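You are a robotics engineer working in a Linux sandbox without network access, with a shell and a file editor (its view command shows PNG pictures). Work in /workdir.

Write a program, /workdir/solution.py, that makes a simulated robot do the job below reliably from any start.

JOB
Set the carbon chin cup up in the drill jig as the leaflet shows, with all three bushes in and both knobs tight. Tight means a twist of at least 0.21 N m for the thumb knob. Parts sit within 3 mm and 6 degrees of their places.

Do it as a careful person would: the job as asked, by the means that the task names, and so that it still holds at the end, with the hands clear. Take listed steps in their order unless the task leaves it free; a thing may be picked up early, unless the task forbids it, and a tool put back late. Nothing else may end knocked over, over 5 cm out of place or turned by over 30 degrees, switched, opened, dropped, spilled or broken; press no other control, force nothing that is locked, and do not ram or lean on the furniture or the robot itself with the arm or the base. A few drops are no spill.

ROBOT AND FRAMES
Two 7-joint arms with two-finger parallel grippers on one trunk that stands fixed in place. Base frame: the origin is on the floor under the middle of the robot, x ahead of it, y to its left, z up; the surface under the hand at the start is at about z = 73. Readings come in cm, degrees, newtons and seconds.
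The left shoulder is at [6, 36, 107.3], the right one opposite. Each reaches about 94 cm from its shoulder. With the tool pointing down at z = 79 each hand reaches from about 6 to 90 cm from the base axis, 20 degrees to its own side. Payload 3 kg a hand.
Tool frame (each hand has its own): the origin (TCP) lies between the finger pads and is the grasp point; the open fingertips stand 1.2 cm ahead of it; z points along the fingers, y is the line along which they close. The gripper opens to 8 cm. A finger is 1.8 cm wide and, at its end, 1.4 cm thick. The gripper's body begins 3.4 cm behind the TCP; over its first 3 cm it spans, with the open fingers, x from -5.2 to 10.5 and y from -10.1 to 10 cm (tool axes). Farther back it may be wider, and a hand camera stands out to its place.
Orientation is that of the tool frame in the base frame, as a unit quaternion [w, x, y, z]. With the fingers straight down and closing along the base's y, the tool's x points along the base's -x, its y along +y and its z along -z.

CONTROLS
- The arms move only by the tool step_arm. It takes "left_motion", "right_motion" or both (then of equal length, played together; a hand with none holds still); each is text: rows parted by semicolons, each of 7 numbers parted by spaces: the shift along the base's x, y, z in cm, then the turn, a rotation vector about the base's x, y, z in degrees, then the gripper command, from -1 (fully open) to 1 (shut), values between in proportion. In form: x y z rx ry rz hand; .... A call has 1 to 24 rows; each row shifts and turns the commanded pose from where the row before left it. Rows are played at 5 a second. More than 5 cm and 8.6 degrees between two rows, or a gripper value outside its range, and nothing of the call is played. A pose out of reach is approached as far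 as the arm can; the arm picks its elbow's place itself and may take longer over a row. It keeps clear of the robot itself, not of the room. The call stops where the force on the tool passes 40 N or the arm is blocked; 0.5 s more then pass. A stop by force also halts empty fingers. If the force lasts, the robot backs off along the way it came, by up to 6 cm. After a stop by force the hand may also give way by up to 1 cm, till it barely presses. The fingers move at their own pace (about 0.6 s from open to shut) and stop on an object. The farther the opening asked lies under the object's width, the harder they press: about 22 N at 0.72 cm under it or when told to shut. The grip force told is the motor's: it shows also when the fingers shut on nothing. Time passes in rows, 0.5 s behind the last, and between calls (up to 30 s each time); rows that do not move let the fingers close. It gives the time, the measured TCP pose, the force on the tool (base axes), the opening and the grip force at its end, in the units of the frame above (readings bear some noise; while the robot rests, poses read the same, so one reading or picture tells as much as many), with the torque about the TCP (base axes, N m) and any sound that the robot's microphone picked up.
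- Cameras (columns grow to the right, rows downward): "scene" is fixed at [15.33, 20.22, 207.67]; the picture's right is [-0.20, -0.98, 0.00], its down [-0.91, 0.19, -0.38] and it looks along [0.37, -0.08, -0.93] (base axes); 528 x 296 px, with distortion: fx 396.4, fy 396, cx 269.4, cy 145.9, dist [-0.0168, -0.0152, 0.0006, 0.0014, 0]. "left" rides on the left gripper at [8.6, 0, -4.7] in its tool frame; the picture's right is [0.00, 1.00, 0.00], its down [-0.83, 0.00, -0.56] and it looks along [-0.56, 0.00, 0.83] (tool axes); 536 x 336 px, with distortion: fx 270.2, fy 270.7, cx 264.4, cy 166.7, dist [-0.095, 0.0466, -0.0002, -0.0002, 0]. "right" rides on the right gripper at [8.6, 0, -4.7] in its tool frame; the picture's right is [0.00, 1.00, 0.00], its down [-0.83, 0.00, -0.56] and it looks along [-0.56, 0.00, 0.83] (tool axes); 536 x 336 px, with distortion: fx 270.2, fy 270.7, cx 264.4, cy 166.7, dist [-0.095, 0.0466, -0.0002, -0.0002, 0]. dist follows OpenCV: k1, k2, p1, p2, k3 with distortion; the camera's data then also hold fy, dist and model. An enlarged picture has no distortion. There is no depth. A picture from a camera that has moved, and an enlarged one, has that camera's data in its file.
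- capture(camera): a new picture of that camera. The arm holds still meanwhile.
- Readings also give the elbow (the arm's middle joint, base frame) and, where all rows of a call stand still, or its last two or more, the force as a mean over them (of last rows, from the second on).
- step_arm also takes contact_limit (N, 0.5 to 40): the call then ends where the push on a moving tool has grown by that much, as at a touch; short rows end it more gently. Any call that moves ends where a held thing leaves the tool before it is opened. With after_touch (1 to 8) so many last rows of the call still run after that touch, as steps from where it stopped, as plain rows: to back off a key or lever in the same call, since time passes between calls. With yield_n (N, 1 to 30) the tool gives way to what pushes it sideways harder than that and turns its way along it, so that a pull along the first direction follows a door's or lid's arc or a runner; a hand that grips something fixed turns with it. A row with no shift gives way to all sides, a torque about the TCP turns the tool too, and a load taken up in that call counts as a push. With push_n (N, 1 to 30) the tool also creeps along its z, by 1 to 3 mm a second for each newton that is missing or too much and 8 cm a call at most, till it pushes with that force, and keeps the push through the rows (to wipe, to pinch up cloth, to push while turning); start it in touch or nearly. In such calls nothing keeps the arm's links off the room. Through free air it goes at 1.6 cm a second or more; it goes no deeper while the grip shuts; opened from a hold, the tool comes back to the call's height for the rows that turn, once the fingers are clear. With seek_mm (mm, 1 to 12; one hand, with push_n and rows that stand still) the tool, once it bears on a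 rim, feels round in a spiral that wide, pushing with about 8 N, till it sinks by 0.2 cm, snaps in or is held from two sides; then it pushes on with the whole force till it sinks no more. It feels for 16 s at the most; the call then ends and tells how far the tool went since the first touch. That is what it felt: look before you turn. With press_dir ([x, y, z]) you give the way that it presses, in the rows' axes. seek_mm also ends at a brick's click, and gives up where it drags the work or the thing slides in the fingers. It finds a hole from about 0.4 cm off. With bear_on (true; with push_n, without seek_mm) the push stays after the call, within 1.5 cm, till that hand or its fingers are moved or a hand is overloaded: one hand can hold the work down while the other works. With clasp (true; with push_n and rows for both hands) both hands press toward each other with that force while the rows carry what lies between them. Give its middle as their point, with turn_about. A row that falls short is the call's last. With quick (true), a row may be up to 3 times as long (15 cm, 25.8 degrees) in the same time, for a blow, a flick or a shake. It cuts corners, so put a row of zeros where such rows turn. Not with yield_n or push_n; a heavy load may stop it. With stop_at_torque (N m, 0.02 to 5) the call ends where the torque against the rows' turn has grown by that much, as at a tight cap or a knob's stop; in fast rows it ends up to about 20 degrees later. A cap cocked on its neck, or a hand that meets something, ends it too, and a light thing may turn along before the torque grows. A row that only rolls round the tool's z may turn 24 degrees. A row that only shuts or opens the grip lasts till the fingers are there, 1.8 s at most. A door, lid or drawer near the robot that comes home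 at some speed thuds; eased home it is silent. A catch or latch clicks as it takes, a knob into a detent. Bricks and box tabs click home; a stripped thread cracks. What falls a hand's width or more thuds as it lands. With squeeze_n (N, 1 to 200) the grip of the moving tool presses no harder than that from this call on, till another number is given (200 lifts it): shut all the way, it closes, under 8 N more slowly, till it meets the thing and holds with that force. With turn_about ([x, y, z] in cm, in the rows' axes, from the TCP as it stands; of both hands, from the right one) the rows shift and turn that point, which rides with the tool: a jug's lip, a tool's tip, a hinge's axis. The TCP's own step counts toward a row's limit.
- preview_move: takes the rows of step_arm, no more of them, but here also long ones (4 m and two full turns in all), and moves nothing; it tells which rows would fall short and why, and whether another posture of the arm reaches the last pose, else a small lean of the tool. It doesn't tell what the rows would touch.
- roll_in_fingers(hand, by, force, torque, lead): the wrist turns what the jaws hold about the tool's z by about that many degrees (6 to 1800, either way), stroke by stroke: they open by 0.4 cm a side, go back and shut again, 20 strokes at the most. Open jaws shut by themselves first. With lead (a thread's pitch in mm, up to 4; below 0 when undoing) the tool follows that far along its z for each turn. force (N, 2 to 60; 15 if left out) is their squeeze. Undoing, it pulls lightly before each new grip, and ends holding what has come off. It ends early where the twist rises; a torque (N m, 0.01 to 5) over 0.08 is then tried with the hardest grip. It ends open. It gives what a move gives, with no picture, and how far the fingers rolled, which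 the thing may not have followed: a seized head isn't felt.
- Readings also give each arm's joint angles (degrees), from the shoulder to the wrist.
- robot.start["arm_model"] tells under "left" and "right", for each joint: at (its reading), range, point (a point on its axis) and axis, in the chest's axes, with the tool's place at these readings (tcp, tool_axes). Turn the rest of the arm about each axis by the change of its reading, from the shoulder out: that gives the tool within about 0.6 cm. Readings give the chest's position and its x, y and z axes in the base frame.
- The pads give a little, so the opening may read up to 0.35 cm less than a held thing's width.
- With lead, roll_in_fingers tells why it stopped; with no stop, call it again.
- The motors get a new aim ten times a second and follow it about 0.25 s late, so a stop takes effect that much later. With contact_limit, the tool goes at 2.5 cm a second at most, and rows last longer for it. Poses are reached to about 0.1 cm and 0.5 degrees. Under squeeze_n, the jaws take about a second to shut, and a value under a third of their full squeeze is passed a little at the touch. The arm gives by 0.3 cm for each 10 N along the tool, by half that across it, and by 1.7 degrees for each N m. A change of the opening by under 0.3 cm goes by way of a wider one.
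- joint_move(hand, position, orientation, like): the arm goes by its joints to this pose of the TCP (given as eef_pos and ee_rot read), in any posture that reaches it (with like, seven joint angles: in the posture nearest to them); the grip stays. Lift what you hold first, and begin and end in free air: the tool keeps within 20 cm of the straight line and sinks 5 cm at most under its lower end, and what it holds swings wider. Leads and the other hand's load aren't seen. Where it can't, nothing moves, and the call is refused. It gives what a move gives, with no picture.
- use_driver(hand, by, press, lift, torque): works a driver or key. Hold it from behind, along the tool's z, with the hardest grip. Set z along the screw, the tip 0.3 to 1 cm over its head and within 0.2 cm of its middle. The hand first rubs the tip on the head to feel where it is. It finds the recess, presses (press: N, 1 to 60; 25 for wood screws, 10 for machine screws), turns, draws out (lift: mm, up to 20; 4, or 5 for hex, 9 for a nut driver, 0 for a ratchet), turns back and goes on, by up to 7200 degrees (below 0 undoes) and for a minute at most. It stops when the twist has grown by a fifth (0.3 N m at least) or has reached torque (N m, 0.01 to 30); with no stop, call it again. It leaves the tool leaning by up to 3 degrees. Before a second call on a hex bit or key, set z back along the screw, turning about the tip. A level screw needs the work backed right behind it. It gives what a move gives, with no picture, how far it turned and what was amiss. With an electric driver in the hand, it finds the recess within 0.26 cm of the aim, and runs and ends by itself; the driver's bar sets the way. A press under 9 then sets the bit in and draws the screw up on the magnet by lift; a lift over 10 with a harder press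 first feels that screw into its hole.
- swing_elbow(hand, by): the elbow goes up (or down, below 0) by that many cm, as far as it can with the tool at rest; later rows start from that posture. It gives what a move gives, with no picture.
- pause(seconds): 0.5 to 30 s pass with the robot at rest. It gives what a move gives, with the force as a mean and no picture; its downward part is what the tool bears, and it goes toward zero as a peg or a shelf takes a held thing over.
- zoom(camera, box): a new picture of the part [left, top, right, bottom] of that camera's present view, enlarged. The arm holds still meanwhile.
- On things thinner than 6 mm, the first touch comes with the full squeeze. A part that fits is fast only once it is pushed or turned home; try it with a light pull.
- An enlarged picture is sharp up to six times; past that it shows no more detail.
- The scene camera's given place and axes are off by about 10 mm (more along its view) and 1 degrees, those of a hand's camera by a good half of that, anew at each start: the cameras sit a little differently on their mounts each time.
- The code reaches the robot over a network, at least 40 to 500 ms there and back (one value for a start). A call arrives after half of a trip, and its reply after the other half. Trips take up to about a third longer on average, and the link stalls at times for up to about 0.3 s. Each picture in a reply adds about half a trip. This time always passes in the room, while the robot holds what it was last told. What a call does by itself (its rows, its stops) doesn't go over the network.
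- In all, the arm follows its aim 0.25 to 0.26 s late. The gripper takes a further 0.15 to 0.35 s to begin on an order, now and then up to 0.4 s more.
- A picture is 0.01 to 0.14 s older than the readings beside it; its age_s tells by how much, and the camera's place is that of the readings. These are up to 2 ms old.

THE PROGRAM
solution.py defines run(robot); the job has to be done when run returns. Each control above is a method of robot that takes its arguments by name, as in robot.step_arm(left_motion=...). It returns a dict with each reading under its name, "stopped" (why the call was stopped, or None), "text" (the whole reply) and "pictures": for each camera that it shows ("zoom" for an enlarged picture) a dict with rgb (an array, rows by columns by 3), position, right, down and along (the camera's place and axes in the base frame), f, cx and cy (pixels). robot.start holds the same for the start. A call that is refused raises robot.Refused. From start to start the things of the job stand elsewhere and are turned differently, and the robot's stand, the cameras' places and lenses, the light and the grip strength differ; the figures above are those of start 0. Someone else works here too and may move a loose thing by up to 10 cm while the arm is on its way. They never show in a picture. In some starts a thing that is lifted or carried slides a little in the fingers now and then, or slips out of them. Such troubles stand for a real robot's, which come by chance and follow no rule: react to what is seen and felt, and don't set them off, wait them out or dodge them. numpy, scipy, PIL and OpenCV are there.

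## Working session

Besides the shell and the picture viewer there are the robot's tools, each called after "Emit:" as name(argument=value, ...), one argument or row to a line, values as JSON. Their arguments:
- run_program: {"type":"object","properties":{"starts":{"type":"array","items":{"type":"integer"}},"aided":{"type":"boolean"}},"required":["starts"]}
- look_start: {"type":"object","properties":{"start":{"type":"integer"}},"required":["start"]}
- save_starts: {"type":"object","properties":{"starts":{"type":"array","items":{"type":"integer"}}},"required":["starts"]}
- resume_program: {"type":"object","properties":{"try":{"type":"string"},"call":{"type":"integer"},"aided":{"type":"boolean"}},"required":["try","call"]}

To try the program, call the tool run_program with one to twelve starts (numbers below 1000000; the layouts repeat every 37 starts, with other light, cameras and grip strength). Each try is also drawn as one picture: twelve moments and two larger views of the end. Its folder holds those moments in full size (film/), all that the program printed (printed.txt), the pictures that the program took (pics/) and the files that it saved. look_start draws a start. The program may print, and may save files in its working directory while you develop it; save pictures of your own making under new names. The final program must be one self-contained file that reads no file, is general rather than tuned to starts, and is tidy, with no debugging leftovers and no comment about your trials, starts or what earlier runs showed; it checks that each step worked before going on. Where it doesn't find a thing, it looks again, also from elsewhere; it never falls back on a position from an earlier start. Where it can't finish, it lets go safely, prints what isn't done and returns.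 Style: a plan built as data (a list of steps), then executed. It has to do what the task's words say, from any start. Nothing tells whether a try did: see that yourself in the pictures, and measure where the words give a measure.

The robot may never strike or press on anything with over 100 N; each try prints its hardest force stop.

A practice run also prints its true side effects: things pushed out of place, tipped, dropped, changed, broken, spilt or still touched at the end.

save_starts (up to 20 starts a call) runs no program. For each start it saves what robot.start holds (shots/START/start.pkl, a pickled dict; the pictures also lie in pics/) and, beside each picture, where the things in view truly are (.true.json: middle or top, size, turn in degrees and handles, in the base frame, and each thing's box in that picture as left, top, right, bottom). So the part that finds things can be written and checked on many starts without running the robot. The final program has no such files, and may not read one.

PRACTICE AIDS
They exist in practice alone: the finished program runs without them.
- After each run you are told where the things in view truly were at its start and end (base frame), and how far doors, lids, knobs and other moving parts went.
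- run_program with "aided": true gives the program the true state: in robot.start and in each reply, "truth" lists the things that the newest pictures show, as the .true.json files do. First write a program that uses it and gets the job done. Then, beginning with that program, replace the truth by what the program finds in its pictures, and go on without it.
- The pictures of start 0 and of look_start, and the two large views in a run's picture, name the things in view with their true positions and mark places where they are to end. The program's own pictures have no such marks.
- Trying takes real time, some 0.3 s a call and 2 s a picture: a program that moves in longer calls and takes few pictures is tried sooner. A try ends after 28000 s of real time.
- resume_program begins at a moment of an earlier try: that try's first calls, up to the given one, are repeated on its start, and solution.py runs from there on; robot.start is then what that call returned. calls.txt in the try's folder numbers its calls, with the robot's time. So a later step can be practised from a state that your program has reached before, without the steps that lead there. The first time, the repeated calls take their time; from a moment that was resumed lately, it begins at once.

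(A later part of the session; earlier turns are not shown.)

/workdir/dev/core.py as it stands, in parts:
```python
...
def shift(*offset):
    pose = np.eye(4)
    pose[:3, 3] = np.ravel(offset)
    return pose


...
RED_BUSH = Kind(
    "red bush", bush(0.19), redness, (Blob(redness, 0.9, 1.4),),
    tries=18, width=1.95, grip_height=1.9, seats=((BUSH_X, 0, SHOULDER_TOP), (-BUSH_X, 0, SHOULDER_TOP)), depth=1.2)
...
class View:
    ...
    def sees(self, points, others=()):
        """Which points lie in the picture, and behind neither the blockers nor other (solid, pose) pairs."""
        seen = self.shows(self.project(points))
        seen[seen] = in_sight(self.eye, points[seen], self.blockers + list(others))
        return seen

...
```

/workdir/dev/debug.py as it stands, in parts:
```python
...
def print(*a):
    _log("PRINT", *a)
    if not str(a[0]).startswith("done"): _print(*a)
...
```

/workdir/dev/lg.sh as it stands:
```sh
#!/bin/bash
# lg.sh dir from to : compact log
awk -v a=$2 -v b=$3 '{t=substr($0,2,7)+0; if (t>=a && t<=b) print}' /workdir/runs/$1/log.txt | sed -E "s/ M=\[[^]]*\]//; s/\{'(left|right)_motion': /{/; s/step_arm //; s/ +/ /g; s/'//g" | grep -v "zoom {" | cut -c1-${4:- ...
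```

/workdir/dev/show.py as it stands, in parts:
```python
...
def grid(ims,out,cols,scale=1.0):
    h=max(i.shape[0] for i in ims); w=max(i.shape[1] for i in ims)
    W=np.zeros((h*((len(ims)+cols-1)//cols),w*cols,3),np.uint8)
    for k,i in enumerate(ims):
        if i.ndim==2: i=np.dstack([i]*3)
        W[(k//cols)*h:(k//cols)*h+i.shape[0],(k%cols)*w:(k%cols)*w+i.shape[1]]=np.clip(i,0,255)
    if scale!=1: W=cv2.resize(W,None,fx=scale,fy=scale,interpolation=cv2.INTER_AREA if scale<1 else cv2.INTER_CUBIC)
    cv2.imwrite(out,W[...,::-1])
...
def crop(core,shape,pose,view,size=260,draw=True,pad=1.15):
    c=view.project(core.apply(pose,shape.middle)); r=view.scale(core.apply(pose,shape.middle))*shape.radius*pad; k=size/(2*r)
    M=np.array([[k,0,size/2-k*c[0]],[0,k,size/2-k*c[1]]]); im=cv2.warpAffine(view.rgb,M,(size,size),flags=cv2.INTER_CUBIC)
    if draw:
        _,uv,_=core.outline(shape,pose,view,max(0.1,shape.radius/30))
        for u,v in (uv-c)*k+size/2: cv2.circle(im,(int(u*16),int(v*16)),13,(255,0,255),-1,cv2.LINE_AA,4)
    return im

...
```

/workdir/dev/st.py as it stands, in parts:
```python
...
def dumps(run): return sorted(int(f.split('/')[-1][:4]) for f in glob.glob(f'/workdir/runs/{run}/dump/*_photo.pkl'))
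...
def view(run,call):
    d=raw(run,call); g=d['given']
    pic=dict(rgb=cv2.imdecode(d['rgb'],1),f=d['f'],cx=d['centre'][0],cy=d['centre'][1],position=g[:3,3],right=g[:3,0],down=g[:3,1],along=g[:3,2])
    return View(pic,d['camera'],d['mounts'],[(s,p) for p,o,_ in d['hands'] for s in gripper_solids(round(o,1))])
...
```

Emit:
run_program(
  starts=[11,17,6,3,13,0],
  aided=true,
)

```text
start 11: the program ran to its end; ended at 689 s after 349 calls; force stops 0; side effects: none; picture: runs/018_start11/film.png
truly, at the start (base frame, cm): dowel pin middle [74.5, 3.3, 75.8], turned 160.0 degrees; dowel pin middle [76.3, 26.5, 75.8], turned -101.0 degrees; green form middle [77.5, 38.8, 76.1], turned 95.0 degrees; carbon chin cup middle [48.2, 4.4, 75.2], turned -127.0 degrees; drill template middle [77.0, -26.7, 74.6], turned -104.0 degrees; red drill bush middle [46.4, -6.0, 74.2], turned 12.0 degrees; yellow drill bush middle [77.8, 0.9, 75.2], turned 1.0 degrees; red drill bush middle [50.0, -12.2, 75.2], turned -24.0 degrees; thumb knob middle [78.6, 10.8, 75.1], turned 26.0 degrees; thumb knob middle [48.7, -29.5, 74.4], turned -71.0 degrees; drill jig base middle [64.3, 7.0, 78.7], turned -90.0 degrees; drill jig kit board middle [65.8, 7.0, 74.2], turned -90.0 degrees
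truly, at the end (base frame, cm): dowel pin middle [64.3, 13.4, 76.5], turned -80.0 degrees; dowel pin middle [64.3, 0.6, 76.5], turned -116.0 degrees; green form middle [64.3, 7.1, 78.2], turned 90.0 degrees; carbon chin cup middle [64.3, 7.1, 79.2], turned -90.0 degrees; drill template middle [64.3, 7.0, 81.6], turned -90.0 degrees; yellow drill bush middle [70.6, 10.9, 74.9], turned 18.0 degrees; red drill bush middle [50.0, -12.2, 75.2], turned -24.0 degrees; thumb knob middle [78.6, 10.8, 75.1], turned 26.0 degrees; thumb knob middle [48.7, -29.5, 74.4], turned -70.0 degrees
yellow bush into the template: the yellow bush has moved
yellow bush into the template: the yellow bush is not where it was seen
yellow bush into the template: the yellow bush left the fingers
yellow bush into the template: the yellow bush is not where it was seen
yellow bush into the template: there is no way to grip the yellow bush
yellow bush into the template: there is no way to grip the yellow bush
not done: yellow bush into the template; right red bush into the template; left knob on its stud; left knob run down; left knob tight; right knob on its stud; right knob run down; right knob tight; whole jig checked
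t=689 calls=349 cpu=169

start 17: the program ran to its end; ended at 1150 s after 492 calls; force stops 0; side effects: none; picture: runs/018_start17/film.png
truly, at the start (base frame, cm): dowel pin middle [68.9, 48.0, 75.8], turned 69.0 degrees; dowel pin middle [54.9, -0.9, 75.8], turned -91.0 degrees; green form middle [81.7, 47.5, 76.1], turned -96.0 degrees; carbon chin cup middle [56.3, 40.1, 75.5], turned -56.0 degrees; drill template middle [67.2, -24.1, 74.6], turned 90.0 degrees; red drill bush middle [53.9, 6.1, 74.2], turned 160.0 degrees; yellow drill bush middle [56.3, -20.5, 75.2], turned 25.0 degrees; red drill bush middle [51.9, 16.1, 74.2], turned 134.0 degrees; thumb knob middle [68.3, -4.3, 75.1], turned 37.0 degrees; thumb knob middle [52.9, -8.5, 74.6], turned -121.0 degrees; drill jig base middle [69.3, 12.0, 78.7], turned -90.0 degrees; drill jig kit board middle [70.8, 12.0, 74.2], turned -90.0 degrees
truly, at the end (base frame, cm): dowel pin middle [69.3, 5.6, 76.5], turned 85.0 degrees; dowel pin middle [69.3, 18.4, 76.5], turned -107.0 degrees; green form middle [69.3, 11.9, 78.2], turned -90.0 degrees; carbon chin cup middle [69.3, 12.0, 79.2], turned -90.0 degrees; drill template middle [69.2, 12.0, 81.6], turned 90.0 degrees; red drill bush middle [69.3, 9.3, 82.2], turned 175.0 degrees; yellow drill bush middle [69.2, 12.0, 82.2], turned 105.0 degrees; red drill bush middle [69.2, 14.7, 82.2], turned 89.0 degrees; thumb knob middle [69.3, 21.8, 83.3], turned 12.0 degrees; thumb knob middle [69.3, 2.2, 83.3], turned 155.0 degrees
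the knob took a twist of 0.33 N m
the knob took a twist of 0.36 N m
t=1150 calls=492 cpu=137

start 6: the program ran to its end; ended at 1251 s after 528 calls; force stops 0; side effects: none; picture: runs/018_start6/film.png
truly, at the start (base frame, cm): dowel pin middle [54.9, 18.7, 75.8], turned -43.0 degrees; dowel pin middle [77.7, -6.3, 75.8], turned 69.0 degrees; green form middle [81.7, 16.5, 76.1], turned 73.0 degrees; carbon chin cup middle [71.7, 31.5, 75.5], turned 24.0 degrees; drill template middle [84.3, -28.3, 74.6], turned 36.0 degrees; red drill bush middle [58.2, -13.3, 75.2], turned -72.0 degrees; yellow drill bush middle [64.5, -23.0, 75.2], turned 36.0 degrees; red drill bush middle [56.8, -34.7, 75.2], turned 109.0 degrees; thumb knob middle [60.5, -7.4, 75.1], turned 76.0 degrees; thumb knob middle [82.5, -2.9, 75.1], turned 136.0 degrees; drill jig base middle [69.3, 2.0, 78.7], turned -90.0 degrees; drill jig kit board middle [70.8, 2.0, 74.2], turned -90.0 degrees; drill jig leaflet middle [101.7, 7.2, 86.3], turned -87.0 degrees
truly, at the end (base frame, cm): dowel pin middle [69.2, 8.4, 76.5], turned 68.0 degrees; green form middle [69.3, 2.0, 78.2], turned 90.0 degrees; carbon chin cup middle [69.3, 2.0, 79.2], turned -90.0 degrees; drill template middle [69.2, 2.0, 81.6], turned 90.0 degrees; red drill bush middle [69.2, 4.7, 82.2], turned -57.0 degrees; yellow drill bush middle [69.2, 2.0, 82.2], turned 112.0 degrees; red drill bush middle [69.2, -0.7, 82.2], turned 166.0 degrees; thumb knob middle [69.3, -7.8, 83.3], turned 85.0 degrees; thumb knob middle [69.2, 11.8, 83.3], turned 115.0 degrees
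right dowel pin into the base: the dowel pin left the fingers
right dowel pin into the base: the dowel pin left the fingers
the knob took a twist of 0.36 N m
the knob took a twist of 0.33 N m
t=1251 calls=528 cpu=156

start 3: the program ran to its end; ended at 583 s after 289 calls; force stops 0; side effects: none; picture: runs/018_start3/film.png
truly, at the start (base frame, cm): dowel pin middle [82.7, 29.5, 75.8], turned 88.0 degrees; dowel pin middle [55.4, 28.7, 75.8], turned -34.0 degrees; green form middle [74.4, 44.3, 76.1], turned -84.0 degrees; carbon chin cup middle [60.2, 36.6, 75.5], turned 26.0 degrees; drill template middle [75.9, -19.8, 74.6], turned 99.0 degrees; red drill bush middle [58.4, -33.6, 74.2], turned 50.0 degrees; yellow drill bush middle [52.0, -11.1, 73.9], turned -63.0 degrees; red drill bush middle [53.9, -5.7, 74.2], turned 91.0 degrees; thumb knob middle [55.4, -28.4, 75.1], turned 42.0 degrees; thumb knob middle [67.4, -32.1, 74.2], turned 104.0 degrees; drill jig base middle [69.3, 7.0, 78.7], turned -90.0 degrees; drill jig kit board middle [70.8, 7.0, 74.2], turned -90.0 degrees; drill jig leaflet middle [100.1, 18.4, 86.3], turned -92.0 degrees
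truly, at the end (base frame, cm): dowel pin middle [69.3, 0.6, 76.5], turned 58.0 degrees; dowel pin middle [69.3, 13.4, 76.5], turned -87.0 degrees; green form middle [69.2, 7.0, 78.2], turned -90.0 degrees; carbon chin cup middle [60.2, 36.6, 75.5], turned 26.0 degrees; drill template middle [75.9, -19.8, 74.6], turned 99.0 degrees; red drill bush middle [58.4, -33.6, 74.2], turned 50.0 degrees; yellow drill bush middle [52.0, -11.1, 73.9], turned -63.0 degrees; red drill bush middle [53.9, -5.7, 74.2], turned 91.0 degrees; thumb knob middle [55.4, -28.4, 75.1], turned 42.0 degrees; thumb knob middle [67.4, -32.1, 74.2], turned 104.0 degrees
form over the pins: the green form left the fingers
chin cup on the form: the chin cup is not where it was seen
chin cup on the form: the chin cup is not where it was seen
chin cup on the form: the chin cup is not where it was seen
chin cup on the form: the chin cup is not where it was seen
chin cup on the form: the chin cup is not where it was seen
chin cup on the form: the chin cup is not where it was seen
not done: chin cup on the form; template on the posts; left red bush into the template; yellow bush into the template; right red bush into the template; left knob on its stud; left knob run down; left knob tight; right knob on its stud; right knob run down; right knob tight; whole jig checked
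t=582 calls=289 cpu=130

start 13: the program ran to its end; ended at 1226 s after 553 calls; force stops 1, the hardest at 40 N; side effects: none; picture: runs/018_start13/film.png
truly, at the start (base frame, cm): dowel pin middle [60.2, 23.4, 75.8], turned 81.0 degrees; dowel pin middle [50.6, -15.9, 75.8], turned -26.0 degrees; green form middle [71.0, 12.0, 76.1], turned -110.0 degrees; carbon chin cup middle [47.5, 3.5, 75.5], turned 144.0 degrees; drill template middle [78.1, -33.6, 74.4], turned -70.0 degrees; red drill bush middle [78.4, -9.6, 73.9], turned -90.0 degrees; yellow drill bush middle [67.0, -33.3, 75.2], turned 109.0 degrees; red drill bush middle [46.4, -42.8, 74.2], turned -39.0 degrees; thumb knob middle [57.9, -23.9, 75.1], turned 29.0 degrees; thumb knob middle [64.8, -23.6, 75.1], turned 134.0 degrees; drill jig base middle [59.3, -3.0, 78.7], turned -90.0 degrees; drill jig kit board middle [60.8, -3.0, 74.2], turned -90.0 degrees; drill jig leaflet middle [89.8, 2.9, 86.3], turned -89.0 degrees
truly, at the end (base frame, cm): dowel pin middle [59.3, 3.4, 76.5], turned 58.0 degrees; dowel pin middle [59.3, -9.4, 76.5], turned 5.0 degrees; green form middle [59.2, -3.0, 78.2], turned -90.0 degrees; carbon chin cup middle [59.3, -3.0, 79.2], turned 90.0 degrees; drill template middle [59.3, -3.0, 81.6], turned -90.0 degrees; red drill bush middle [78.4, -9.6, 73.9], turned -90.0 degrees; yellow drill bush middle [55.1, 26.2, 74.9], turned 4.0 degrees; red drill bush middle [59.2, -0.3, 82.2], turned -24.0 degrees; thumb knob middle [57.9, -23.9, 75.1], turned 29.0 degrees; thumb knob middle [64.8, -23.6, 75.1], turned 134.0 degrees
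form over the pins: the green form left the fingers
right red bush into the template: the red bush is not where it was seen
right red bush into the template: the red bush is not where it was seen
right red bush into the template: the red bush is not where it was seen
right red bush into the template: the red bush is not where it was seen
right red bush into the template: the red bush is not where it was seen
right red bush into the template: the red bush is not where it was seen
not done: right red bush into the template; left knob on its stud; left knob run down; left knob tight; right knob on its stud; right knob run down; right knob tight; whole jig checked
t=1226 calls=553 cpu=282

start 0: the program ran to its end; ended at 1313 s after 561 calls; force stops 0; side effects: none; picture: runs/018_start0/film.png
truly, at the start (base frame, cm): dowel pin middle [75.8, 17.2, 75.8], turned -167.0 degrees; dowel pin middle [71.0, 11.4, 75.8], turned -171.0 degrees; green form middle [68.9, 44.3, 76.1], turned 126.0 degrees; carbon chin cup middle [51.7, 45.1, 75.5], turned -131.0 degrees; drill template middle [80.1, -12.1, 74.4], turned 159.0 degrees; red drill bush middle [63.8, -5.0, 75.2], turned 138.0 degrees; yellow drill bush middle [55.4, -16.2, 75.2], turned 137.0 degrees; red drill bush middle [47.4, 19.2, 75.2], turned -70.0 degrees; thumb knob middle [46.5, -27.1, 74.2], turned -81.0 degrees; thumb knob middle [45.5, -6.8, 75.1], turned 50.0 degrees; drill jig base middle [59.3, 12.0, 78.7], turned -90.0 degrees; drill jig kit board middle [60.8, 12.0, 74.2], turned -90.0 degrees; drill jig leaflet middle [91.1, 18.5, 86.3], turned -93.0 degrees
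truly, at the end (base frame, cm): dowel pin middle [59.3, 5.6, 76.5], turned 90.0 degrees; dowel pin middle [59.3, 18.4, 76.5], turned 171.0 degrees; green form middle [59.3, 12.0, 78.2], turned 90.0 degrees; carbon chin cup middle [59.3, 12.1, 79.2], turned 89.0 degrees; drill template middle [59.2, 12.0, 81.6], turned -90.0 degrees; red drill bush middle [59.2, 9.3, 82.2], turned 169.0 degrees; yellow drill bush middle [59.2, 12.0, 82.2], turned -133.0 degrees; red drill bush middle [59.2, 14.7, 82.2], turned -100.0 degrees; thumb knob middle [59.2, 2.2, 83.3], turned -130.0 degrees; thumb knob middle [59.2, 21.8, 83.3], turned 117.0 degrees
form over the pins: the green form has moved
form over the pins: the green form is not where it was seen
chin cup on the form: the chin cup is not where it was seen
the knob took a twist of 0.35 N m
right knob on its stud: the thumb knob left the fingers
the knob took a twist of 0.33 N m
t=1313 calls=561 cpu=165
```

```bash
cd /workdir; grep -n "PRINT" runs/018_start13/log.txt | cut -c1-150; grep -n "STOP" runs/018_start13/log.txt | grep -v touch | cut -c1-330
```

```text
65:[   99.6 #  55] PRINT done: jig found
171:[  245.8 # 116] PRINT done: left dowel pin into the base
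229:[  311.3 # 147] PRINT done: right dowel pin into the base
257:[  346.4 # 162] PRINT form over the pins: the green form left the fingers
334:[  427.5 # 202] PRINT done: form over the pins
392:[  489.4 # 233] PRINT done: chin cup on the form
449:[  552.0 # 263] PRINT done: template on the posts
504:[  615.2 # 292] PRINT done: left red bush into the template
561:[  676.5 # 322] PRINT done: yellow bush into the template
591:[  716.6 # 338] PRINT right red bush into the template: the red bush is not where it was seen
680:[  842.6 # 388] PRINT right red bush into the template: the red bush is not where it was seen
711:[  892.9 # 405] PRINT right red bush into the template: the red bush is not where it was seen
789:[ 1005.5 # 456] PRINT right red bush into the template: the red bush is not where it was seen
911:[ 1169.6 # 536] PRINT right red bush into the template: the red bush is not where it was seen
940:[ 1215.3 # 552] PRINT right red bush into the template: the red bush is not where it was seen
944:[ 1225.5 # 553] PRINT not done: right red bush into the template; left knob on its stud; left knob run down; left knob tight; right knob on its st
155:[  238.3 # 109]         . step_arm {'left_motion': 2, 'push_n': 8, 'seek_mm': 3, 'press_dir': [0, 0, -1]} T([59.39  3.37 77.83] yaw=-61 lean=[5. 3.]) w=1.13 g=21 F=[-0.8 -1.2  0.3] M=[-0.04 -0.01  0.01] q=[ 37  41  -5 105   1  40 -29] STOP row 2 (left hand): it sank and bears again, or is held from two sides
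213:[  303.7 # 140]         . step_arm {'right_motion': 2, 'push_n': 8, 'seek_mm': 3, 'press_dir': [0, 0, -1]} T([59.19 -9.45 78.23] yaw=60 lean=[-4.  2.]) w=1.09 g=21 F=[0.8 0.6 0.8] M=[-0.03  0.01  0.02] q=[ 26  36   1 113  -6  34 -28] STOP row 2 (right hand): it sank and bears again, or is held from two sides
254:[  346.4 # 162]       . step_arm {'left_motion': 3} T([71.17 11.65 79.57] yaw=-110 lean=[ 4. -2.]) w=0.00 g=16 F=[-2.7  0.7  3.7] M=[-0.04  0.03 -0.01] q=[ 31  48 -11  90   5  43 -90] STOP row 3 (left hand): the force on the tool passed its limit at 40 N (the readings are from after the stop)
433:[  544.8 # 256]         . step_arm {'right_motion': 2, 'push_n': 8, 'seek_mm': 3, 'press_dir': [0, 0, -1]} T([59.27 -3.1  82.57] yaw=90 lean=[-5. -0.]) w=3.80 g=21 F=[ 0.3 -0.1 -1.5] M=[ 0.02 -0.01 -0.02] q=[ 28  34   4 108 -10  41 -50] STOP row 2 (right hand): it sank and bears again, or is held from two sides
545:[  668.8 # 315]         . step_arm {'right_motion': 2, 'push_n': 8, 'seek_mm': 3, 'press_dir': [0, 0, -1]} T([59.35 -2.92 83.78] yaw=105 lean=[0. 0.]) w=1.83 g=21 F=[ 0.1 -0.4  0.6] M=[0.02 0.02 0.  ] q=[ 30  32   2 110  -1  38 -73] STOP row 2 (right hand): it sank and bears again, or is held from two sides
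```

```bash
cd /workdir; F='grep -v "> travel\|> measure_load\|> station\|< station"'; dev/lg.sh 018_start13 615 850 240 | eval $F | grep -v "^\[[^]]*\] \. {[0-9]*} T" | cut -c1-250
```

```text
[ 615.2 # 292] pic 25 put
[ 615.2 # 292] < put_down <red bush mid=[59.23 -0.29 82.25] tilt=0 yaw=105 sc=0.85 err=[0.03 0.01 0.05] ttilt=0 tyaw=-24.0> cpu=2.8
[ 615.2 # 292] sits True <red bush mid=[59.23 -0.29 82.25] tilt=0 yaw=105 sc=0.85 err=[0.03 0.01 0.05] ttilt=0 tyaw=-24.0> miss=0.09 0.0
[ 615.2 # 292] PRINT done: left red bush into the template
[ 615.2 # 292] > seat yellow bush P([59.29 -3.03 81.04] yaw=90.0 tilt=0)
[ 615.2 # 292] > loose_part yellow bush P([59.29 -3.03 81.04] yaw=90.0 tilt=0)
[ 615.2 # 292] < loose_part <yellow bush mid=[ 67. -33.31 75.26] tilt=0 yaw=0 sc=0.71 err=[ 0. -0.01 0.06] ttilt=0 tyaw=109.0> cpu=0.0
[ 615.2 # 292] > inspect <yellow bush mid=[ 67. -33.31 75.26] tilt=0 yaw=0 sc=0.71 err=[ 0. -0.01 0.06] ttilt=0 tyaw=109.0> [right, left]
[ 632.3 # 299] < search [<yellow bush mid=[ 66.99 -33.32 75.3 ] tilt=0 yaw=0 sc=0.79 err=[-0.01 -0.02 0.1 ] ttilt=0 tyaw=109.0>] cpu=1.3
[ 632.3 # 299] pic 26 inspect
[ 632.3 # 299] < inspect <yellow bush mid=[ 66.99 -33.32 75.3 ] tilt=0 yaw=0 sc=0.79 err=[-0.01 -0.02 0.1 ] ttilt=0 tyaw=109.0> cpu=2.1
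[ 632.3 # 299] sits False <yellow bush mid=[ 66.99 -33.32 75.3 ] tilt=0 yaw=0 sc=0.79 err=[-0.01 -0.02 0.1 ] ttilt=0 tyaw=109.0> miss=32.03 0.0
[ 632.3 # 300] > pick_up <yellow bush mid=[ 66.99 -33.32 75.3 ] tilt=0 yaw=0 sc=0.79 err=[-0.01 -0.02 0.1 ] ttilt=0 tyaw=109.0> <move right cost=0.91 pick=T([ 66.99 -33.32 76.75] yaw=45 lean=[0. 0.]) place=T([59.29 -3.03 83.74] yaw=105 lean
[ 644.4 # 304] . {13, contact_limit: 5} T([ 67.04 -33.53 77.81] yaw=45 lean=[ 0. -0.]) w=3.13 g=0 F=[-1.1 1. -0.2] q=[ 13 38 -11 112 13 31 -51] 
[ 646.5 # 305] . {6, contact_limit: 4} T([ 67.12 -33.36 76.85] yaw=45 lean=[0. 0.]) w=3.13 g=0 F=[ 0.5 0.2 -1.2] q=[ 14 40 -12 111 14 31 -52] 
[ 649.5 # 307] > put_down <move right cost=0.91 pick=T([ 66.99 -33.32 76.75] yaw=45 lean=[0. 0.]) place=T([59.29 -3.03 83.74] yaw=105 lean=[ 0. -0.])> 1.20
[ 659.1 # 312] pic 27 load
[ 659.1 # 312] < measure_load <yellow bush mid=[59.31 -3.51 86.4 ] tilt=0 yaw=105 sc=0.72 err=[ 0.01 -0.01 -0. ] ttilt=0 tyaw=170.0> cpu=0.6
[ 659.1 # 312] > lower_load <move right cost=0.91 pick=T([ 66.99 -33.32 76.75] yaw=45 lean=[0. 0.]) place=T([59.29 -3.03 83.74] yaw=105 lean=[ 0. -0.])> 1.20
[ 663.0 # 313] . {6, contact_limit: 5} T([59.34 -2.82 85.64] yaw=105 lean=[0. 0.]) w=1.85 g=21 F=[-0.5 -0.2 -0.2] q=[ 30 30 2 110 -1 40 -73] 
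[ 665.3 # 314] . {13, contact_limit: 5} T([59.36 -2.83 84.92] yaw=105 lean=[0. 0.]) w=1.85 g=21 F=[ 0.5 -0.5 -0.5] q=[ 30 31 2 110 -1 40 -73] STOP row 7 (right hand): touch
[ 668.8 # 315] . {2, push_n: 8, seek_mm: 3, press_dir: [0, 0, -1]} T([59.35 -2.92 83.78] yaw=105 lean=[0. 0.]) w=1.83 g=21 F=[ 0.1 -0.4 0.6] q=[ 30 32 2 110 -1 38 -73] STOP row 2 (right hand): it sank and bears again, or is held from two si
[ 668.8 # 315] text: right joints allow a turn about the tools z of: [220.0, -170.0] | the right tool went since the first touch: [-0.03, -0.06, -1.15] | stops so far: 1, the hardest at 40 N | stopped in row 2 (right hand): it sank and bear
[ 668.8 # 317] pic 28 load
[ 668.8 # 317] < measure_load <yellow bush mid=[59.31 -2.95 82.24] tilt=1 yaw=105 sc=0.66 err=[-0.09 -0.05 0.04] ttilt=0 tyaw=176.0> cpu=0.8
[ 668.8 # 317] > let_go right
[ 676.5 # 322] pic 29 put
[ 676.5 # 322] < put_down <yellow bush mid=[59.33 -2.98 82.22] tilt=0 yaw=105 sc=0.80 err=[-0.07 -0.08 0.02] ttilt=0 tyaw=176.0> cpu=2.6
[ 676.5 # 322] sits True <yellow bush mid=[59.33 -2.98 82.22] tilt=0 yaw=105 sc=0.80 err=[-0.07 -0.08 0.02] ttilt=0 tyaw=176.0> miss=0.10 0.0
[ 676.5 # 322] PRINT done: yellow bush into the template
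[ 676.5 # 322] > seat red bush P([59.29 -5.73 81.04] yaw=90.0 tilt=0)
[ 676.5 # 322] > loose_part red bush P([59.29 -5.73 81.04] yaw=90.0 tilt=0)
[ 676.5 # 322] < loose_part <red bush mid=[ 59.28 -12.97 76.81] tilt=94 yaw=84 sc=0.43 err=[ -0.02 -12.77 -5.39] ttilt=0 tyaw=-24.0> cpu=0.0
[ 676.5 # 322] > inspect <red bush mid=[ 59.28 -12.97 76.81] tilt=94 yaw=84 sc=0.43 err=[ -0.02 -12.77 -5.39] ttilt=0 tyaw=-24.0> [right, left]
[ 699.8 # 329] < search [] cpu=1.3
[ 699.8 # 329] > look_around [ 59.28 -12.97 76.81]
[ 716.6 # 338] < search [<red bush mid=[59.39 -3.01 83.38] tilt=180 yaw=-180 sc=0.53 err=[ 0.09 -2.81 1.18] ttilt=0 tyaw=-24.0>] cpu=4.4
[ 716.6 # 338] found <thumb knob mid=[ 57.91 -23.92 75.11] tilt=0 yaw=9 sc=0.76 err=[ 0.01 -0.02 0.01] ttilt=0 tyaw=29.0>
[ 716.6 # 338] found <thumb knob mid=[ 64.83 -23.62 75.12] tilt=0 yaw=8 sc=0.75 err=[ 0.03 -0.02 0.02] ttilt=0 tyaw=134.0>
[ 716.6 # 338] found <red bush mid=[59.39 -3.01 83.38] tilt=180 yaw=-180 sc=0.53 err=[ 0.09 -2.81 1.18] ttilt=0 tyaw=-24.0>
[ 716.6 # 338] ! inspect: the red bush is not where it was seen
[ 716.6 # 338] ! seat: the red bush is not where it was seen
[ 716.6 # 338] PRINT right red bush into the template: the red bush is not where it was seen
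[ 716.6 # 338] > recover
[ 716.6 # 338] > seat red bush P([59.29 -5.73 81.04] yaw=90.0 tilt=0)
[ 716.6 # 338] > loose_part red bush P([59.29 -5.73 81.04] yaw=90.0 tilt=0)
[ 716.6 # 338] < loose_part <red bush mid=[59.39 -3.01 83.38] tilt=180 yaw=-180 sc=0.53 err=[ 0.09 -2.81 1.18] ttilt=0 tyaw=-24.0> cpu=0.0
[ 716.6 # 338] > inspect <red bush mid=[59.39 -3.01 83.38] tilt=180 yaw=-180 sc=0.53 err=[ 0.09 -2.81 1.18] ttilt=0 tyaw=-24.0> [left, right]
[ 735.8 # 340] . {2, contact_limit: 6} T([ 53.93 -57.95 99.9 ] yaw=-0 lean=[-0. 0.]) w=7.97 g=0 F=[-0.9 0.1 0. ] q=[ 0 2 -25 128 1 50 -25] 
[ 748.5 # 347] < search [<red bush mid=[59.35 -2.98 83.34] tilt=180 yaw=180 sc=0.56 err=[ 0.05 -2.78 1.14] ttilt=0 tyaw=-24.0>] cpu=1.7
[ 748.5 # 347] pic 30 inspect
[ 748.5 # 347] < inspect <red bush mid=[59.35 -2.98 83.34] tilt=180 yaw=180 sc=0.56 err=[ 0.05 -2.78 1.14] ttilt=0 tyaw=-24.0> cpu=2.7
[ 748.5 # 347] sits False <red bush mid=[59.35 -2.98 83.34] tilt=180 yaw=180 sc=0.56 err=[ 0.05 -2.78 1.14] ttilt=0 tyaw=-24.0> miss=2.94 180.0
[ 748.5 # 348] > pick_up <red bush mid=[59.35 -2.98 83.34] tilt=180 yaw=180 sc=0.56 err=[ 0.05 -2.78 1.14] ttilt=0 tyaw=-24.0> <move left cost=18.81 pick=T([59.45 -2.6 83.71] yaw=75 lean=[-43. 12.]) place=T([55.3 27.24 75.78] yaw=-90 lean=[
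[ 772.8 # 353] . {13, contact_limit: 5} T([59.4 -2.6 84.71] yaw=75 lean=[-44. 12.]) w=3.12 g=0 F=[-0.4 -0.2 -0.2] q=[ 20 37 10 105 60 46 56] 
[ 774.7 # 354] . {5, contact_limit: 4} T([59.41 -2.56 83.81] yaw=75 lean=[-44. 12.]) w=3.12 g=0 F=[-0.1 0.3 0.2] q=[ 20 38 10 105 60 45 55] 
[ 777.7 # 356] > put_down <move left cost=18.81 pick=T([59.45 -2.6 83.71] yaw=75 lean=[-43. 12.]) place=T([55.3 27.24 75.78] yaw=-90 lean=[-30. 0.])> 0
[ 792.7 # 361] . {1, contact_limit: 6} T([50.26 9.08 96.76] yaw=75 lean=[19. -5.]) w=7.97 g=0 F=[ 0.4 0.5 -0.3] q=[ 38 15 6 120 17 28 -44] 
[ 792.7 # 363] pic 31 load
[ 792.7 # 363] < measure_load <red bush mid=[55.29 27.03 78.03] tilt=105 yaw=90 sc=0.48 err=[-3.91 27.33 -4.17] ttilt=0 tyaw=-24.0> cpu=0.5
[ 792.7 # 363] > lower_load <move left cost=18.81 pick=T([59.45 -2.6 83.71] yaw=75 lean=[-43. 12.]) place=T([55.3 27.24 75.78] yaw=-90 lean=[-30. 0.])> 0
[ 796.3 # 364] . {6, contact_limit: 5} T([55.2 27.33 76.34] yaw=-90 lean=[-30. -0.]) w=1.86 g=22 F=[-0.1 0.1 0.8] q=[ -10 30 16 131 53 28 -136] 
[ 798.2 # 365] . {5, contact_limit: 5} T([55.35 27.41 75.73] yaw=-90 lean=[-30. -0.]) w=1.85 g=21 F=[ 1.3 -0.8 2. ] q=[ -11 32 16 131 53 27 -137] 
[ 798.2 # 367] pic 32 load
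[ 798.2 # 367] < measure_load <red bush mid=[55.36 27.1 75.22] tilt=100 yaw=89 sc=0.53 err=[-3.84 27.4 -6.98] ttilt=0 tyaw=-24.0> cpu=0.6
[ 798.2 # 367] > let_go left
[ 806.0 # 372] pic 33 put
[ 806.0 # 372] < put_down <red bush mid=[55.18 27.23 75.34] tilt=105 yaw=89 sc=0.00 err=[-4.02 27.53 -6.86] ttilt=0 tyaw=-24.0> cpu=2.0
[ 806.0 # 372] sits False <red bush mid=[55.18 27.23 75.34] tilt=105 yaw=89 sc=0.00 err=[-4.02 27.53 -6.86] ttilt=0 tyaw=-24.0> miss=33.93 104.7
[ 806.0 # 372] > loose_part red bush P([59.29 -5.73 81.04] yaw=90.0 tilt=0)
[ 806.0 # 372] < loose_part <red bush mid=[55.18 27.23 75.34] tilt=105 yaw=89 sc=0.00 err=[-4.02 27.53 -6.86] ttilt=0 tyaw=-24.0> cpu=0.0
[ 806.0 # 372] > inspect <red bush mid=[55.18 27.23 75.34] tilt=105 yaw=89 sc=0.00 err=[-4.02 27.53 -6.86] ttilt=0 tyaw=-24.0> [left, right]
[ 826.1 # 379] < search [] cpu=1.0
[ 826.1 # 379] > look_around [55.18 27.23 75.34]
[ 842.6 # 388] < search [<red bush mid=[59.22 -0.25 83.45] tilt=180 yaw=-180 sc=0.59 err=[0.02 0.05 1.25] ttilt=0 tyaw=-24.0>] cpu=5.0
[ 842.6 # 388] found <thumb knob mid=[ 57.91 -23.92 75.11] tilt=0 yaw=9 sc=0.76 err=[ 0.01 -0.02 0.01] ttilt=0 tyaw=29.0>
[ 842.6 # 388] found <thumb knob mid=[ 64.83 -23.62 75.12] tilt=0 yaw=8 sc=0.75 err=[ 0.03 -0.02 0.02] ttilt=0 tyaw=134.0>
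[ 842.6 # 388] found <red bush mid=[59.22 -0.25 83.45] tilt=180 yaw=-180 sc=0.59 err=[0.02 0.05 1.25] ttilt=0 tyaw=-24.0>
[ 842.6 # 388] ! inspect: the red bush is not where it was seen
[ 842.6 # 388] ! seat: the red bush is not where it was seen
[ 842.6 # 388] PRINT right red bush into the template: the red bush is not where it was seen
[ 842.6 # 388] > recover
[ 842.6 # 388] > seat red bush P([59.29 -5.73 81.04] yaw=90.0 tilt=0)
[ 842.6 # 388] > loose_part red bush P([59.29 -5.73 81.04] yaw=90.0 tilt=0)
[ 842.6 # 388] < loose_part <red bush mid=[59.22 -0.25 83.45] tilt=180 yaw=-180 sc=0.59 err=[0.02 0.05 1.25] ttilt=0 tyaw=-24.0> cpu=0.0
[ 842.6 # 388] > inspect <red bush mid=[59.22 -0.25 83.45] tilt=180 yaw=-180 sc=0.59 err=[0.02 0.05 1.25] ttilt=0 tyaw=-24.0> [left, right]
```

```bash
cd /workdir; dev/lg.sh 018_start13 311 347 260 | grep -v "> travel" | cut -c1-270; dev/py dev/t_res.py 018_start13; grep " jig P" runs/018_start13/log.txt | cut -c1-400
```

```text
[ 311.3 # 145] . {1} T([58.97 -9.44 84.68] yaw=60 lean=[-4. 2.]) w=8.01 g=0 F=[-0.4 0.9 0.5] q=[ 26 28 2 115 -6 41 -28] 
[ 311.3 # 147] pic 8 put
[ 311.3 # 147] < put_down <dowel pin mid=[59.31 -9.41 76.49] tilt=0 yaw=60 sc=0.75 err=[ 0.01 -0.01 -0.01] ttilt=0 tyaw=4.0> cpu=2.0
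[ 311.3 # 147] sits True <dowel pin mid=[59.31 -9.41 76.49] tilt=0 yaw=60 sc=0.75 err=[ 0.01 -0.01 -0.01] ttilt=0 tyaw=4.0> miss=0.06 0.1
[ 311.3 # 147] PRINT done: right dowel pin into the base
[ 311.3 # 147] > seat green form P([59.29 -3.03 76.14] yaw=90.0 tilt=0)
[ 311.3 # 147] > loose_part green form P([59.29 -3.03 76.14] yaw=90.0 tilt=0)
[ 311.3 # 147] < loose_part <green form mid=[71. 11.98 76.11] tilt=0 yaw=70 sc=0.81 err=[ 0. -0.02 0.01] ttilt=0 tyaw=-110.0> cpu=0.0
[ 311.3 # 147] > inspect <green form mid=[71. 11.98 76.11] tilt=0 yaw=70 sc=0.81 err=[ 0. -0.02 0.01] ttilt=0 tyaw=-110.0> [left, right]
[ 318.7 # 148] . {22} T([ 54.11 -58.03 99.86] yaw=0 lean=[ 0. -0.]) w=8.01 g=0 F=[-0.1 0.4 -0.3] q=[ -3 2 -22 128 1 50 -26] 
[ 324.5 # 150] . {20} T([66.21 16.59 92.89] yaw=-45 lean=[-1. -1.]) w=7.93 g=0 F=[-0.1 0.7 0.4] q=[ 40 25 -24 109 14 47 -36] 
[ 329.1 # 153] . {13} T([72.67 18.47 93.09] yaw=-105 lean=[-2. 1.]) w=7.93 g=0 F=[-0.5 -0.3 0.1] q=[ 24 34 -12 92 10 55 -96] 
[ 329.1 # 154] < search [<green form mid=[71. 11.99 76.19] tilt=0 yaw=70 sc=0.81 err=[-0. -0.01 0.09] ttilt=0 tyaw=-110.0>] cpu=0.9
[ 329.1 # 154] pic 9 inspect
[ 329.1 # 154] < inspect <green form mid=[71. 11.99 76.19] tilt=0 yaw=70 sc=0.81 err=[-0. -0.01 0.09] ttilt=0 tyaw=-110.0> cpu=1.7
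[ 329.1 # 154] sits False <green form mid=[71. 11.99 76.19] tilt=0 yaw=70 sc=0.81 err=[-0. -0.01 0.09] ttilt=0 tyaw=-110.0> miss=19.16 19.8
[ 329.1 # 155] > pick_up <green form mid=[71. 11.99 76.19] tilt=0 yaw=70 sc=0.81 err=[-0. -0.01 0.09] ttilt=0 tyaw=-110.0> <move left cost=0.87 pick=T([70.98 11.95 75.79] yaw=-110 lean=[ 5. -2.]) place=T([59.29 -3.07 77.89] yaw=-90 lean=[ 5. -0.])>
[ 334.5 # 156] . {11} T([70.98 11.88 81.69] yaw=-110 lean=[ 4. -2.]) w=7.93 g=0 F=[ 0.4 -0.6 -0.1] q=[ 32 45 -12 92 6 44 -91] 
[ 336.6 # 158] . {1} T([70.99 11.91 81.7 ] yaw=-110 lean=[ 4. -2.]) w=6.55 g=0 F=[ 0.9 -0.4 -0.3] q=[ 32 45 -12 92 6 44 -91] 
[ 340.1 # 159] . {13, contact_limit: 5} T([70.92 11.93 76.76] yaw=-110 lean=[ 4. -2.]) w=6.55 g=0 F=[-0.1 -0.2 0.1] q=[ 31 50 -11 90 6 40 -91] 
[ 342.0 # 160] . {5, contact_limit: 4} T([70.91 11.96 75.8 ] yaw=-110 lean=[ 4. -2.]) w=6.55 g=0 F=[-0.9 0.7 0.1] q=[ 30 52 -11 90 6 40 -91] 
[ 344.0 # 161] . {1} T([70.9 11.95 75.81] yaw=-110 lean=[ 4. -2.]) w=5.40 g=21 F=[ 0.9 -0.5 1.1] q=[ 30 51 -11 90 6 40 -91] 
[ 346.4 # 162] . {3} T([71.17 11.65 79.57] yaw=-110 lean=[ 4. -2.]) w=0.00 g=16 F=[-2.7 0.7 3.7] q=[ 31 48 -11 90 5 43 -90] STOP row 3 (left hand): the force on the tool passed its limit at 40 N (the readings are from after the stop)
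[ 346.4 # 162] ! pick_up: the green form left the fingers
[ 346.4 # 162] ! seat: the green form left the fingers
[ 346.4 # 162] PRINT form over the pins: the green form left the fingers
[ 346.4 # 162] > recover
[ 346.4 # 162] > let_go left
018_start13 {'left': array([-0.37, -0.35, -0.2 , -0.05, -0.02, -0.51]), 'right': array([ 0.19, -0.16,  0.06,  0.22, -0.08,  0.27])}
   ('left', 'far') 4 mean [-0.01  0.03 36.22] sd [0.05 0.02]
   ('left', 'mid') 9 mean [-0.    0.05 20.36] sd [0.04 0.03]
   ('left', 'near') 2 mean [ 0.    0.02 15.55] sd [0.01 0.03]
   ('right', 'far') 1 mean [ 0.03  0.05 37.19] sd [0. 0.]
   ('right', 'mid') 7 mean [ 0.01  0.02 20.09] sd [0.02 0.03]
   ('right', 'near') 6 mean [ 0.01 -0.01 15.32] sd [0.04 0.03]
[   99.6 #  55]      jig P([59.29 -3.03 74.04] yaw=90.0 tilt=0) leaflet [P([77.5   3.12 72.85] yaw=89.5 tilt=0)] {'left': array([-0.37, -0.35, -0.2 , -0.05, -0.02, -0.51]), 'right': array([ 0.19, -0.16,  0.06,  0.22, -0.08,  0.27])} [('drill jig base', [59.3, -3.0, 78.7], -90.0), ('drill jig leaflet', [89.8, 2.9, 86.3], -89.0)]
```

```bash
cd /workdir; dev/lg.sh 018_start13 346.5 395 250 | grep -v "> travel" | grep "search\|form mid" | cut -c1-250 | head -8; dev/lg.sh 018_start13 99 215 250 | grep "found\|search" | cut -c1-330 | head -20; cat > /tmp/q.py <<'E'
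from st import *
run='018_start13'; C=dumps(run); print([c for c in C if 55<c<95 or 150<c<185])
S=[c for c in C if 55<c<90]
P=np.array([78.4,-9.6,73.9]); ims=[]
for c in S:
    v=view(run,c)
    if v.sees(P[None])[0]: ims.append(crop(core,RED_BUSH.shape,shift(P-1.25*Z),v,draw=False,pad=3))
ims=ims[:6]; 
ims2=[cv2.resize(view(run,c).rgb,(520,326)) for c in C if 154<c<175][:3]
grid([np.vstack([np.hstack(ims+[np.zeros((260,260,3),np.uint8)]*(6-len(ims))),np.hstack(ims2)])],'/workdir/pics/a.png',1)
E
dev/py /tmp/q.py
```

```text
[ 368.5 # 174] < search [<green form mid=[71.29 11.93 76.18] tilt=0 yaw=70 sc=0.80 err=[-0.01 -0.07 0.08] ttilt=0 tyaw=-110.0>] cpu=4.0
[ 368.5 # 174] found <green form mid=[71.29 11.93 76.18] tilt=0 yaw=70 sc=0.80 err=[-0.01 -0.07 0.08] ttilt=0 tyaw=-110.0>
[ 368.5 # 174] < loose_part <green form mid=[71.29 11.93 76.18] tilt=0 yaw=70 sc=0.80 err=[-0.01 -0.07 0.08] ttilt=0 tyaw=-110.0> cpu=0.0
[ 368.5 # 174] > inspect <green form mid=[71.29 11.93 76.18] tilt=0 yaw=70 sc=0.80 err=[-0.01 -0.07 0.08] ttilt=0 tyaw=-110.0> [left, right]
[ 384.4 # 180] < search [<green form mid=[71.31 11.91 76.19] tilt=0 yaw=70 sc=0.82 err=[ 0.01 -0.09 0.09] ttilt=0 tyaw=-110.0>] cpu=0.8
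[ 384.4 # 180] < inspect <green form mid=[71.31 11.91 76.19] tilt=0 yaw=70 sc=0.82 err=[ 0.01 -0.09 0.09] ttilt=0 tyaw=-110.0> cpu=1.5
[ 384.4 # 180] sits False <green form mid=[71.31 11.91 76.19] tilt=0 yaw=70 sc=0.82 err=[ 0.01 -0.09 0.09] ttilt=0 tyaw=-110.0> miss=19.28 20.2
[ 384.4 # 181] > pick_up <green form mid=[71.31 11.91 76.19] tilt=0 yaw=70 sc=0.82 err=[ 0.01 -0.09 0.09] ttilt=0 tyaw=-110.0> <move left cost=0.87 pick=T([71.29 11.86 75.79] yaw=-110 lean=[ 5. -2.]) place=T([59.29 -3.07 77.89] yaw=-90 lean=[ 5. -0.]
[ 99.6 # 55] PRINT done: jig found
[ 145.7 # 86] < search [<green form mid=[71. 11.98 76.11] tilt=0 yaw=70 sc=0.81 err=[ 0. -0.02 0.01] ttilt=0 tyaw=-110.0>] cpu=5.4
[ 145.7 # 86] < search [<red bush mid=[ 46.4 -42.82 74.23] tilt=0 yaw=-0 sc=0.66 err=[ 0. -0.02 0.03] ttilt=0 tyaw=-39.0>, <red bush mid=[ 59.28 -12.97 76.81] tilt=94 yaw=84 sc=0.43 err=[-19.12 -3.37 2.91] ttilt=90 tyaw=-90.0>] cpu=6.3
[ 145.7 # 86] < search [<yellow bush mid=[ 67. -33.31 75.26] tilt=0 yaw=0 sc=0.71 err=[ 0. -0.01 0.06] ttilt=0 tyaw=109.0>] cpu=4.7
[ 145.7 # 86] < search [<thumb knob mid=[ 57.91 -23.92 75.11] tilt=0 yaw=9 sc=0.76 err=[ 0.01 -0.02 0.01] ttilt=0 tyaw=29.0>, <thumb knob mid=[ 64.83 -23.62 75.12] tilt=0 yaw=8 sc=0.75 err=[ 0.03 -0.02 0.02] ttilt=0 tyaw=134.0>] cpu=6.8
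[ 145.7 # 86] < search [<drill template mid=[ 78.15 -33.59 74.42] tilt=7 yaw=110 sc=0.67 err=[0.05 0.01 0.02] ttilt=8 tyaw=-70.0>] cpu=4.1
[ 145.7 # 86] < search [<chin cup mid=[47.47 3.48 75.46] tilt=0 yaw=144 sc=0.65 err=[-0.03 -0.02 -0.04] ttilt=0 tyaw=144.0>] cpu=5.3
[ 145.7 # 86] < search [<dowel pin mid=[ 50.6 -15.89 75.79] tilt=0 yaw=-0 sc=0.60 err=[-0. 0.01 -0.01] ttilt=0 tyaw=-26.0>, <dowel pin mid=[60.15 23.43 75.8 ] tilt=0 yaw=-0 sc=0.50 err=[-0.05 0.03 -0. ] ttilt=0 tyaw=81.0>] cpu=8.9
[ 145.7 # 86] found <green form mid=[71. 11.98 76.11] tilt=0 yaw=70 sc=0.81 err=[ 0. -0.02 0.01] ttilt=0 tyaw=-110.0>
[ 145.7 # 86] found <red bush mid=[ 46.4 -42.82 74.23] tilt=0 yaw=-0 sc=0.66 err=[ 0. -0.02 0.03] ttilt=0 tyaw=-39.0>
[ 145.7 # 86] found <red bush mid=[ 59.28 -12.97 76.81] tilt=94 yaw=84 sc=0.43 err=[-19.12 -3.37 2.91] ttilt=90 tyaw=-90.0>
[ 145.7 # 86] found <yellow bush mid=[ 67. -33.31 75.26] tilt=0 yaw=0 sc=0.71 err=[ 0. -0.01 0.06] ttilt=0 tyaw=109.0>
[ 145.7 # 86] found <thumb knob mid=[ 57.91 -23.92 75.11] tilt=0 yaw=9 sc=0.76 err=[ 0.01 -0.02 0.01] ttilt=0 tyaw=29.0>
[ 145.7 # 86] found <thumb knob mid=[ 64.83 -23.62 75.12] tilt=0 yaw=8 sc=0.75 err=[ 0.03 -0.02 0.02] ttilt=0 tyaw=134.0>
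[ 145.7 # 86] found <drill template mid=[ 78.15 -33.59 74.42] tilt=7 yaw=110 sc=0.67 err=[0.05 0.01 0.02] ttilt=8 tyaw=-70.0>
[ 145.7 # 86] found <chin cup mid=[47.47 3.48 75.46] tilt=0 yaw=144 sc=0.65 err=[-0.03 -0.02 -0.04] ttilt=0 tyaw=144.0>
[ 145.7 # 86] found <dowel pin mid=[ 50.6 -15.89 75.79] tilt=0 yaw=-0 sc=0.60 err=[-0. 0.01 -0.01] ttilt=0 tyaw=-26.0>
[ 145.7 # 86] found <dowel pin mid=[60.15 23.43 75.8 ] tilt=0 yaw=-0 sc=0.50 err=[-0.05 0.03 -0. ] ttilt=0 tyaw=81.0>
[ 185.1 # 92] < search [<dowel pin mid=[60.2 23.35 75.78] tilt=0 yaw=-0 sc=0.74 err=[ 0. -0.05 -0.02] ttilt=0 tyaw=81.0>] cpu=0.8
[58, 61, 64, 67, 70, 74, 77, 80, 83, 86, 89, 92, 151, 154, 157, 168, 171, 174, 177, 180, 183]
```

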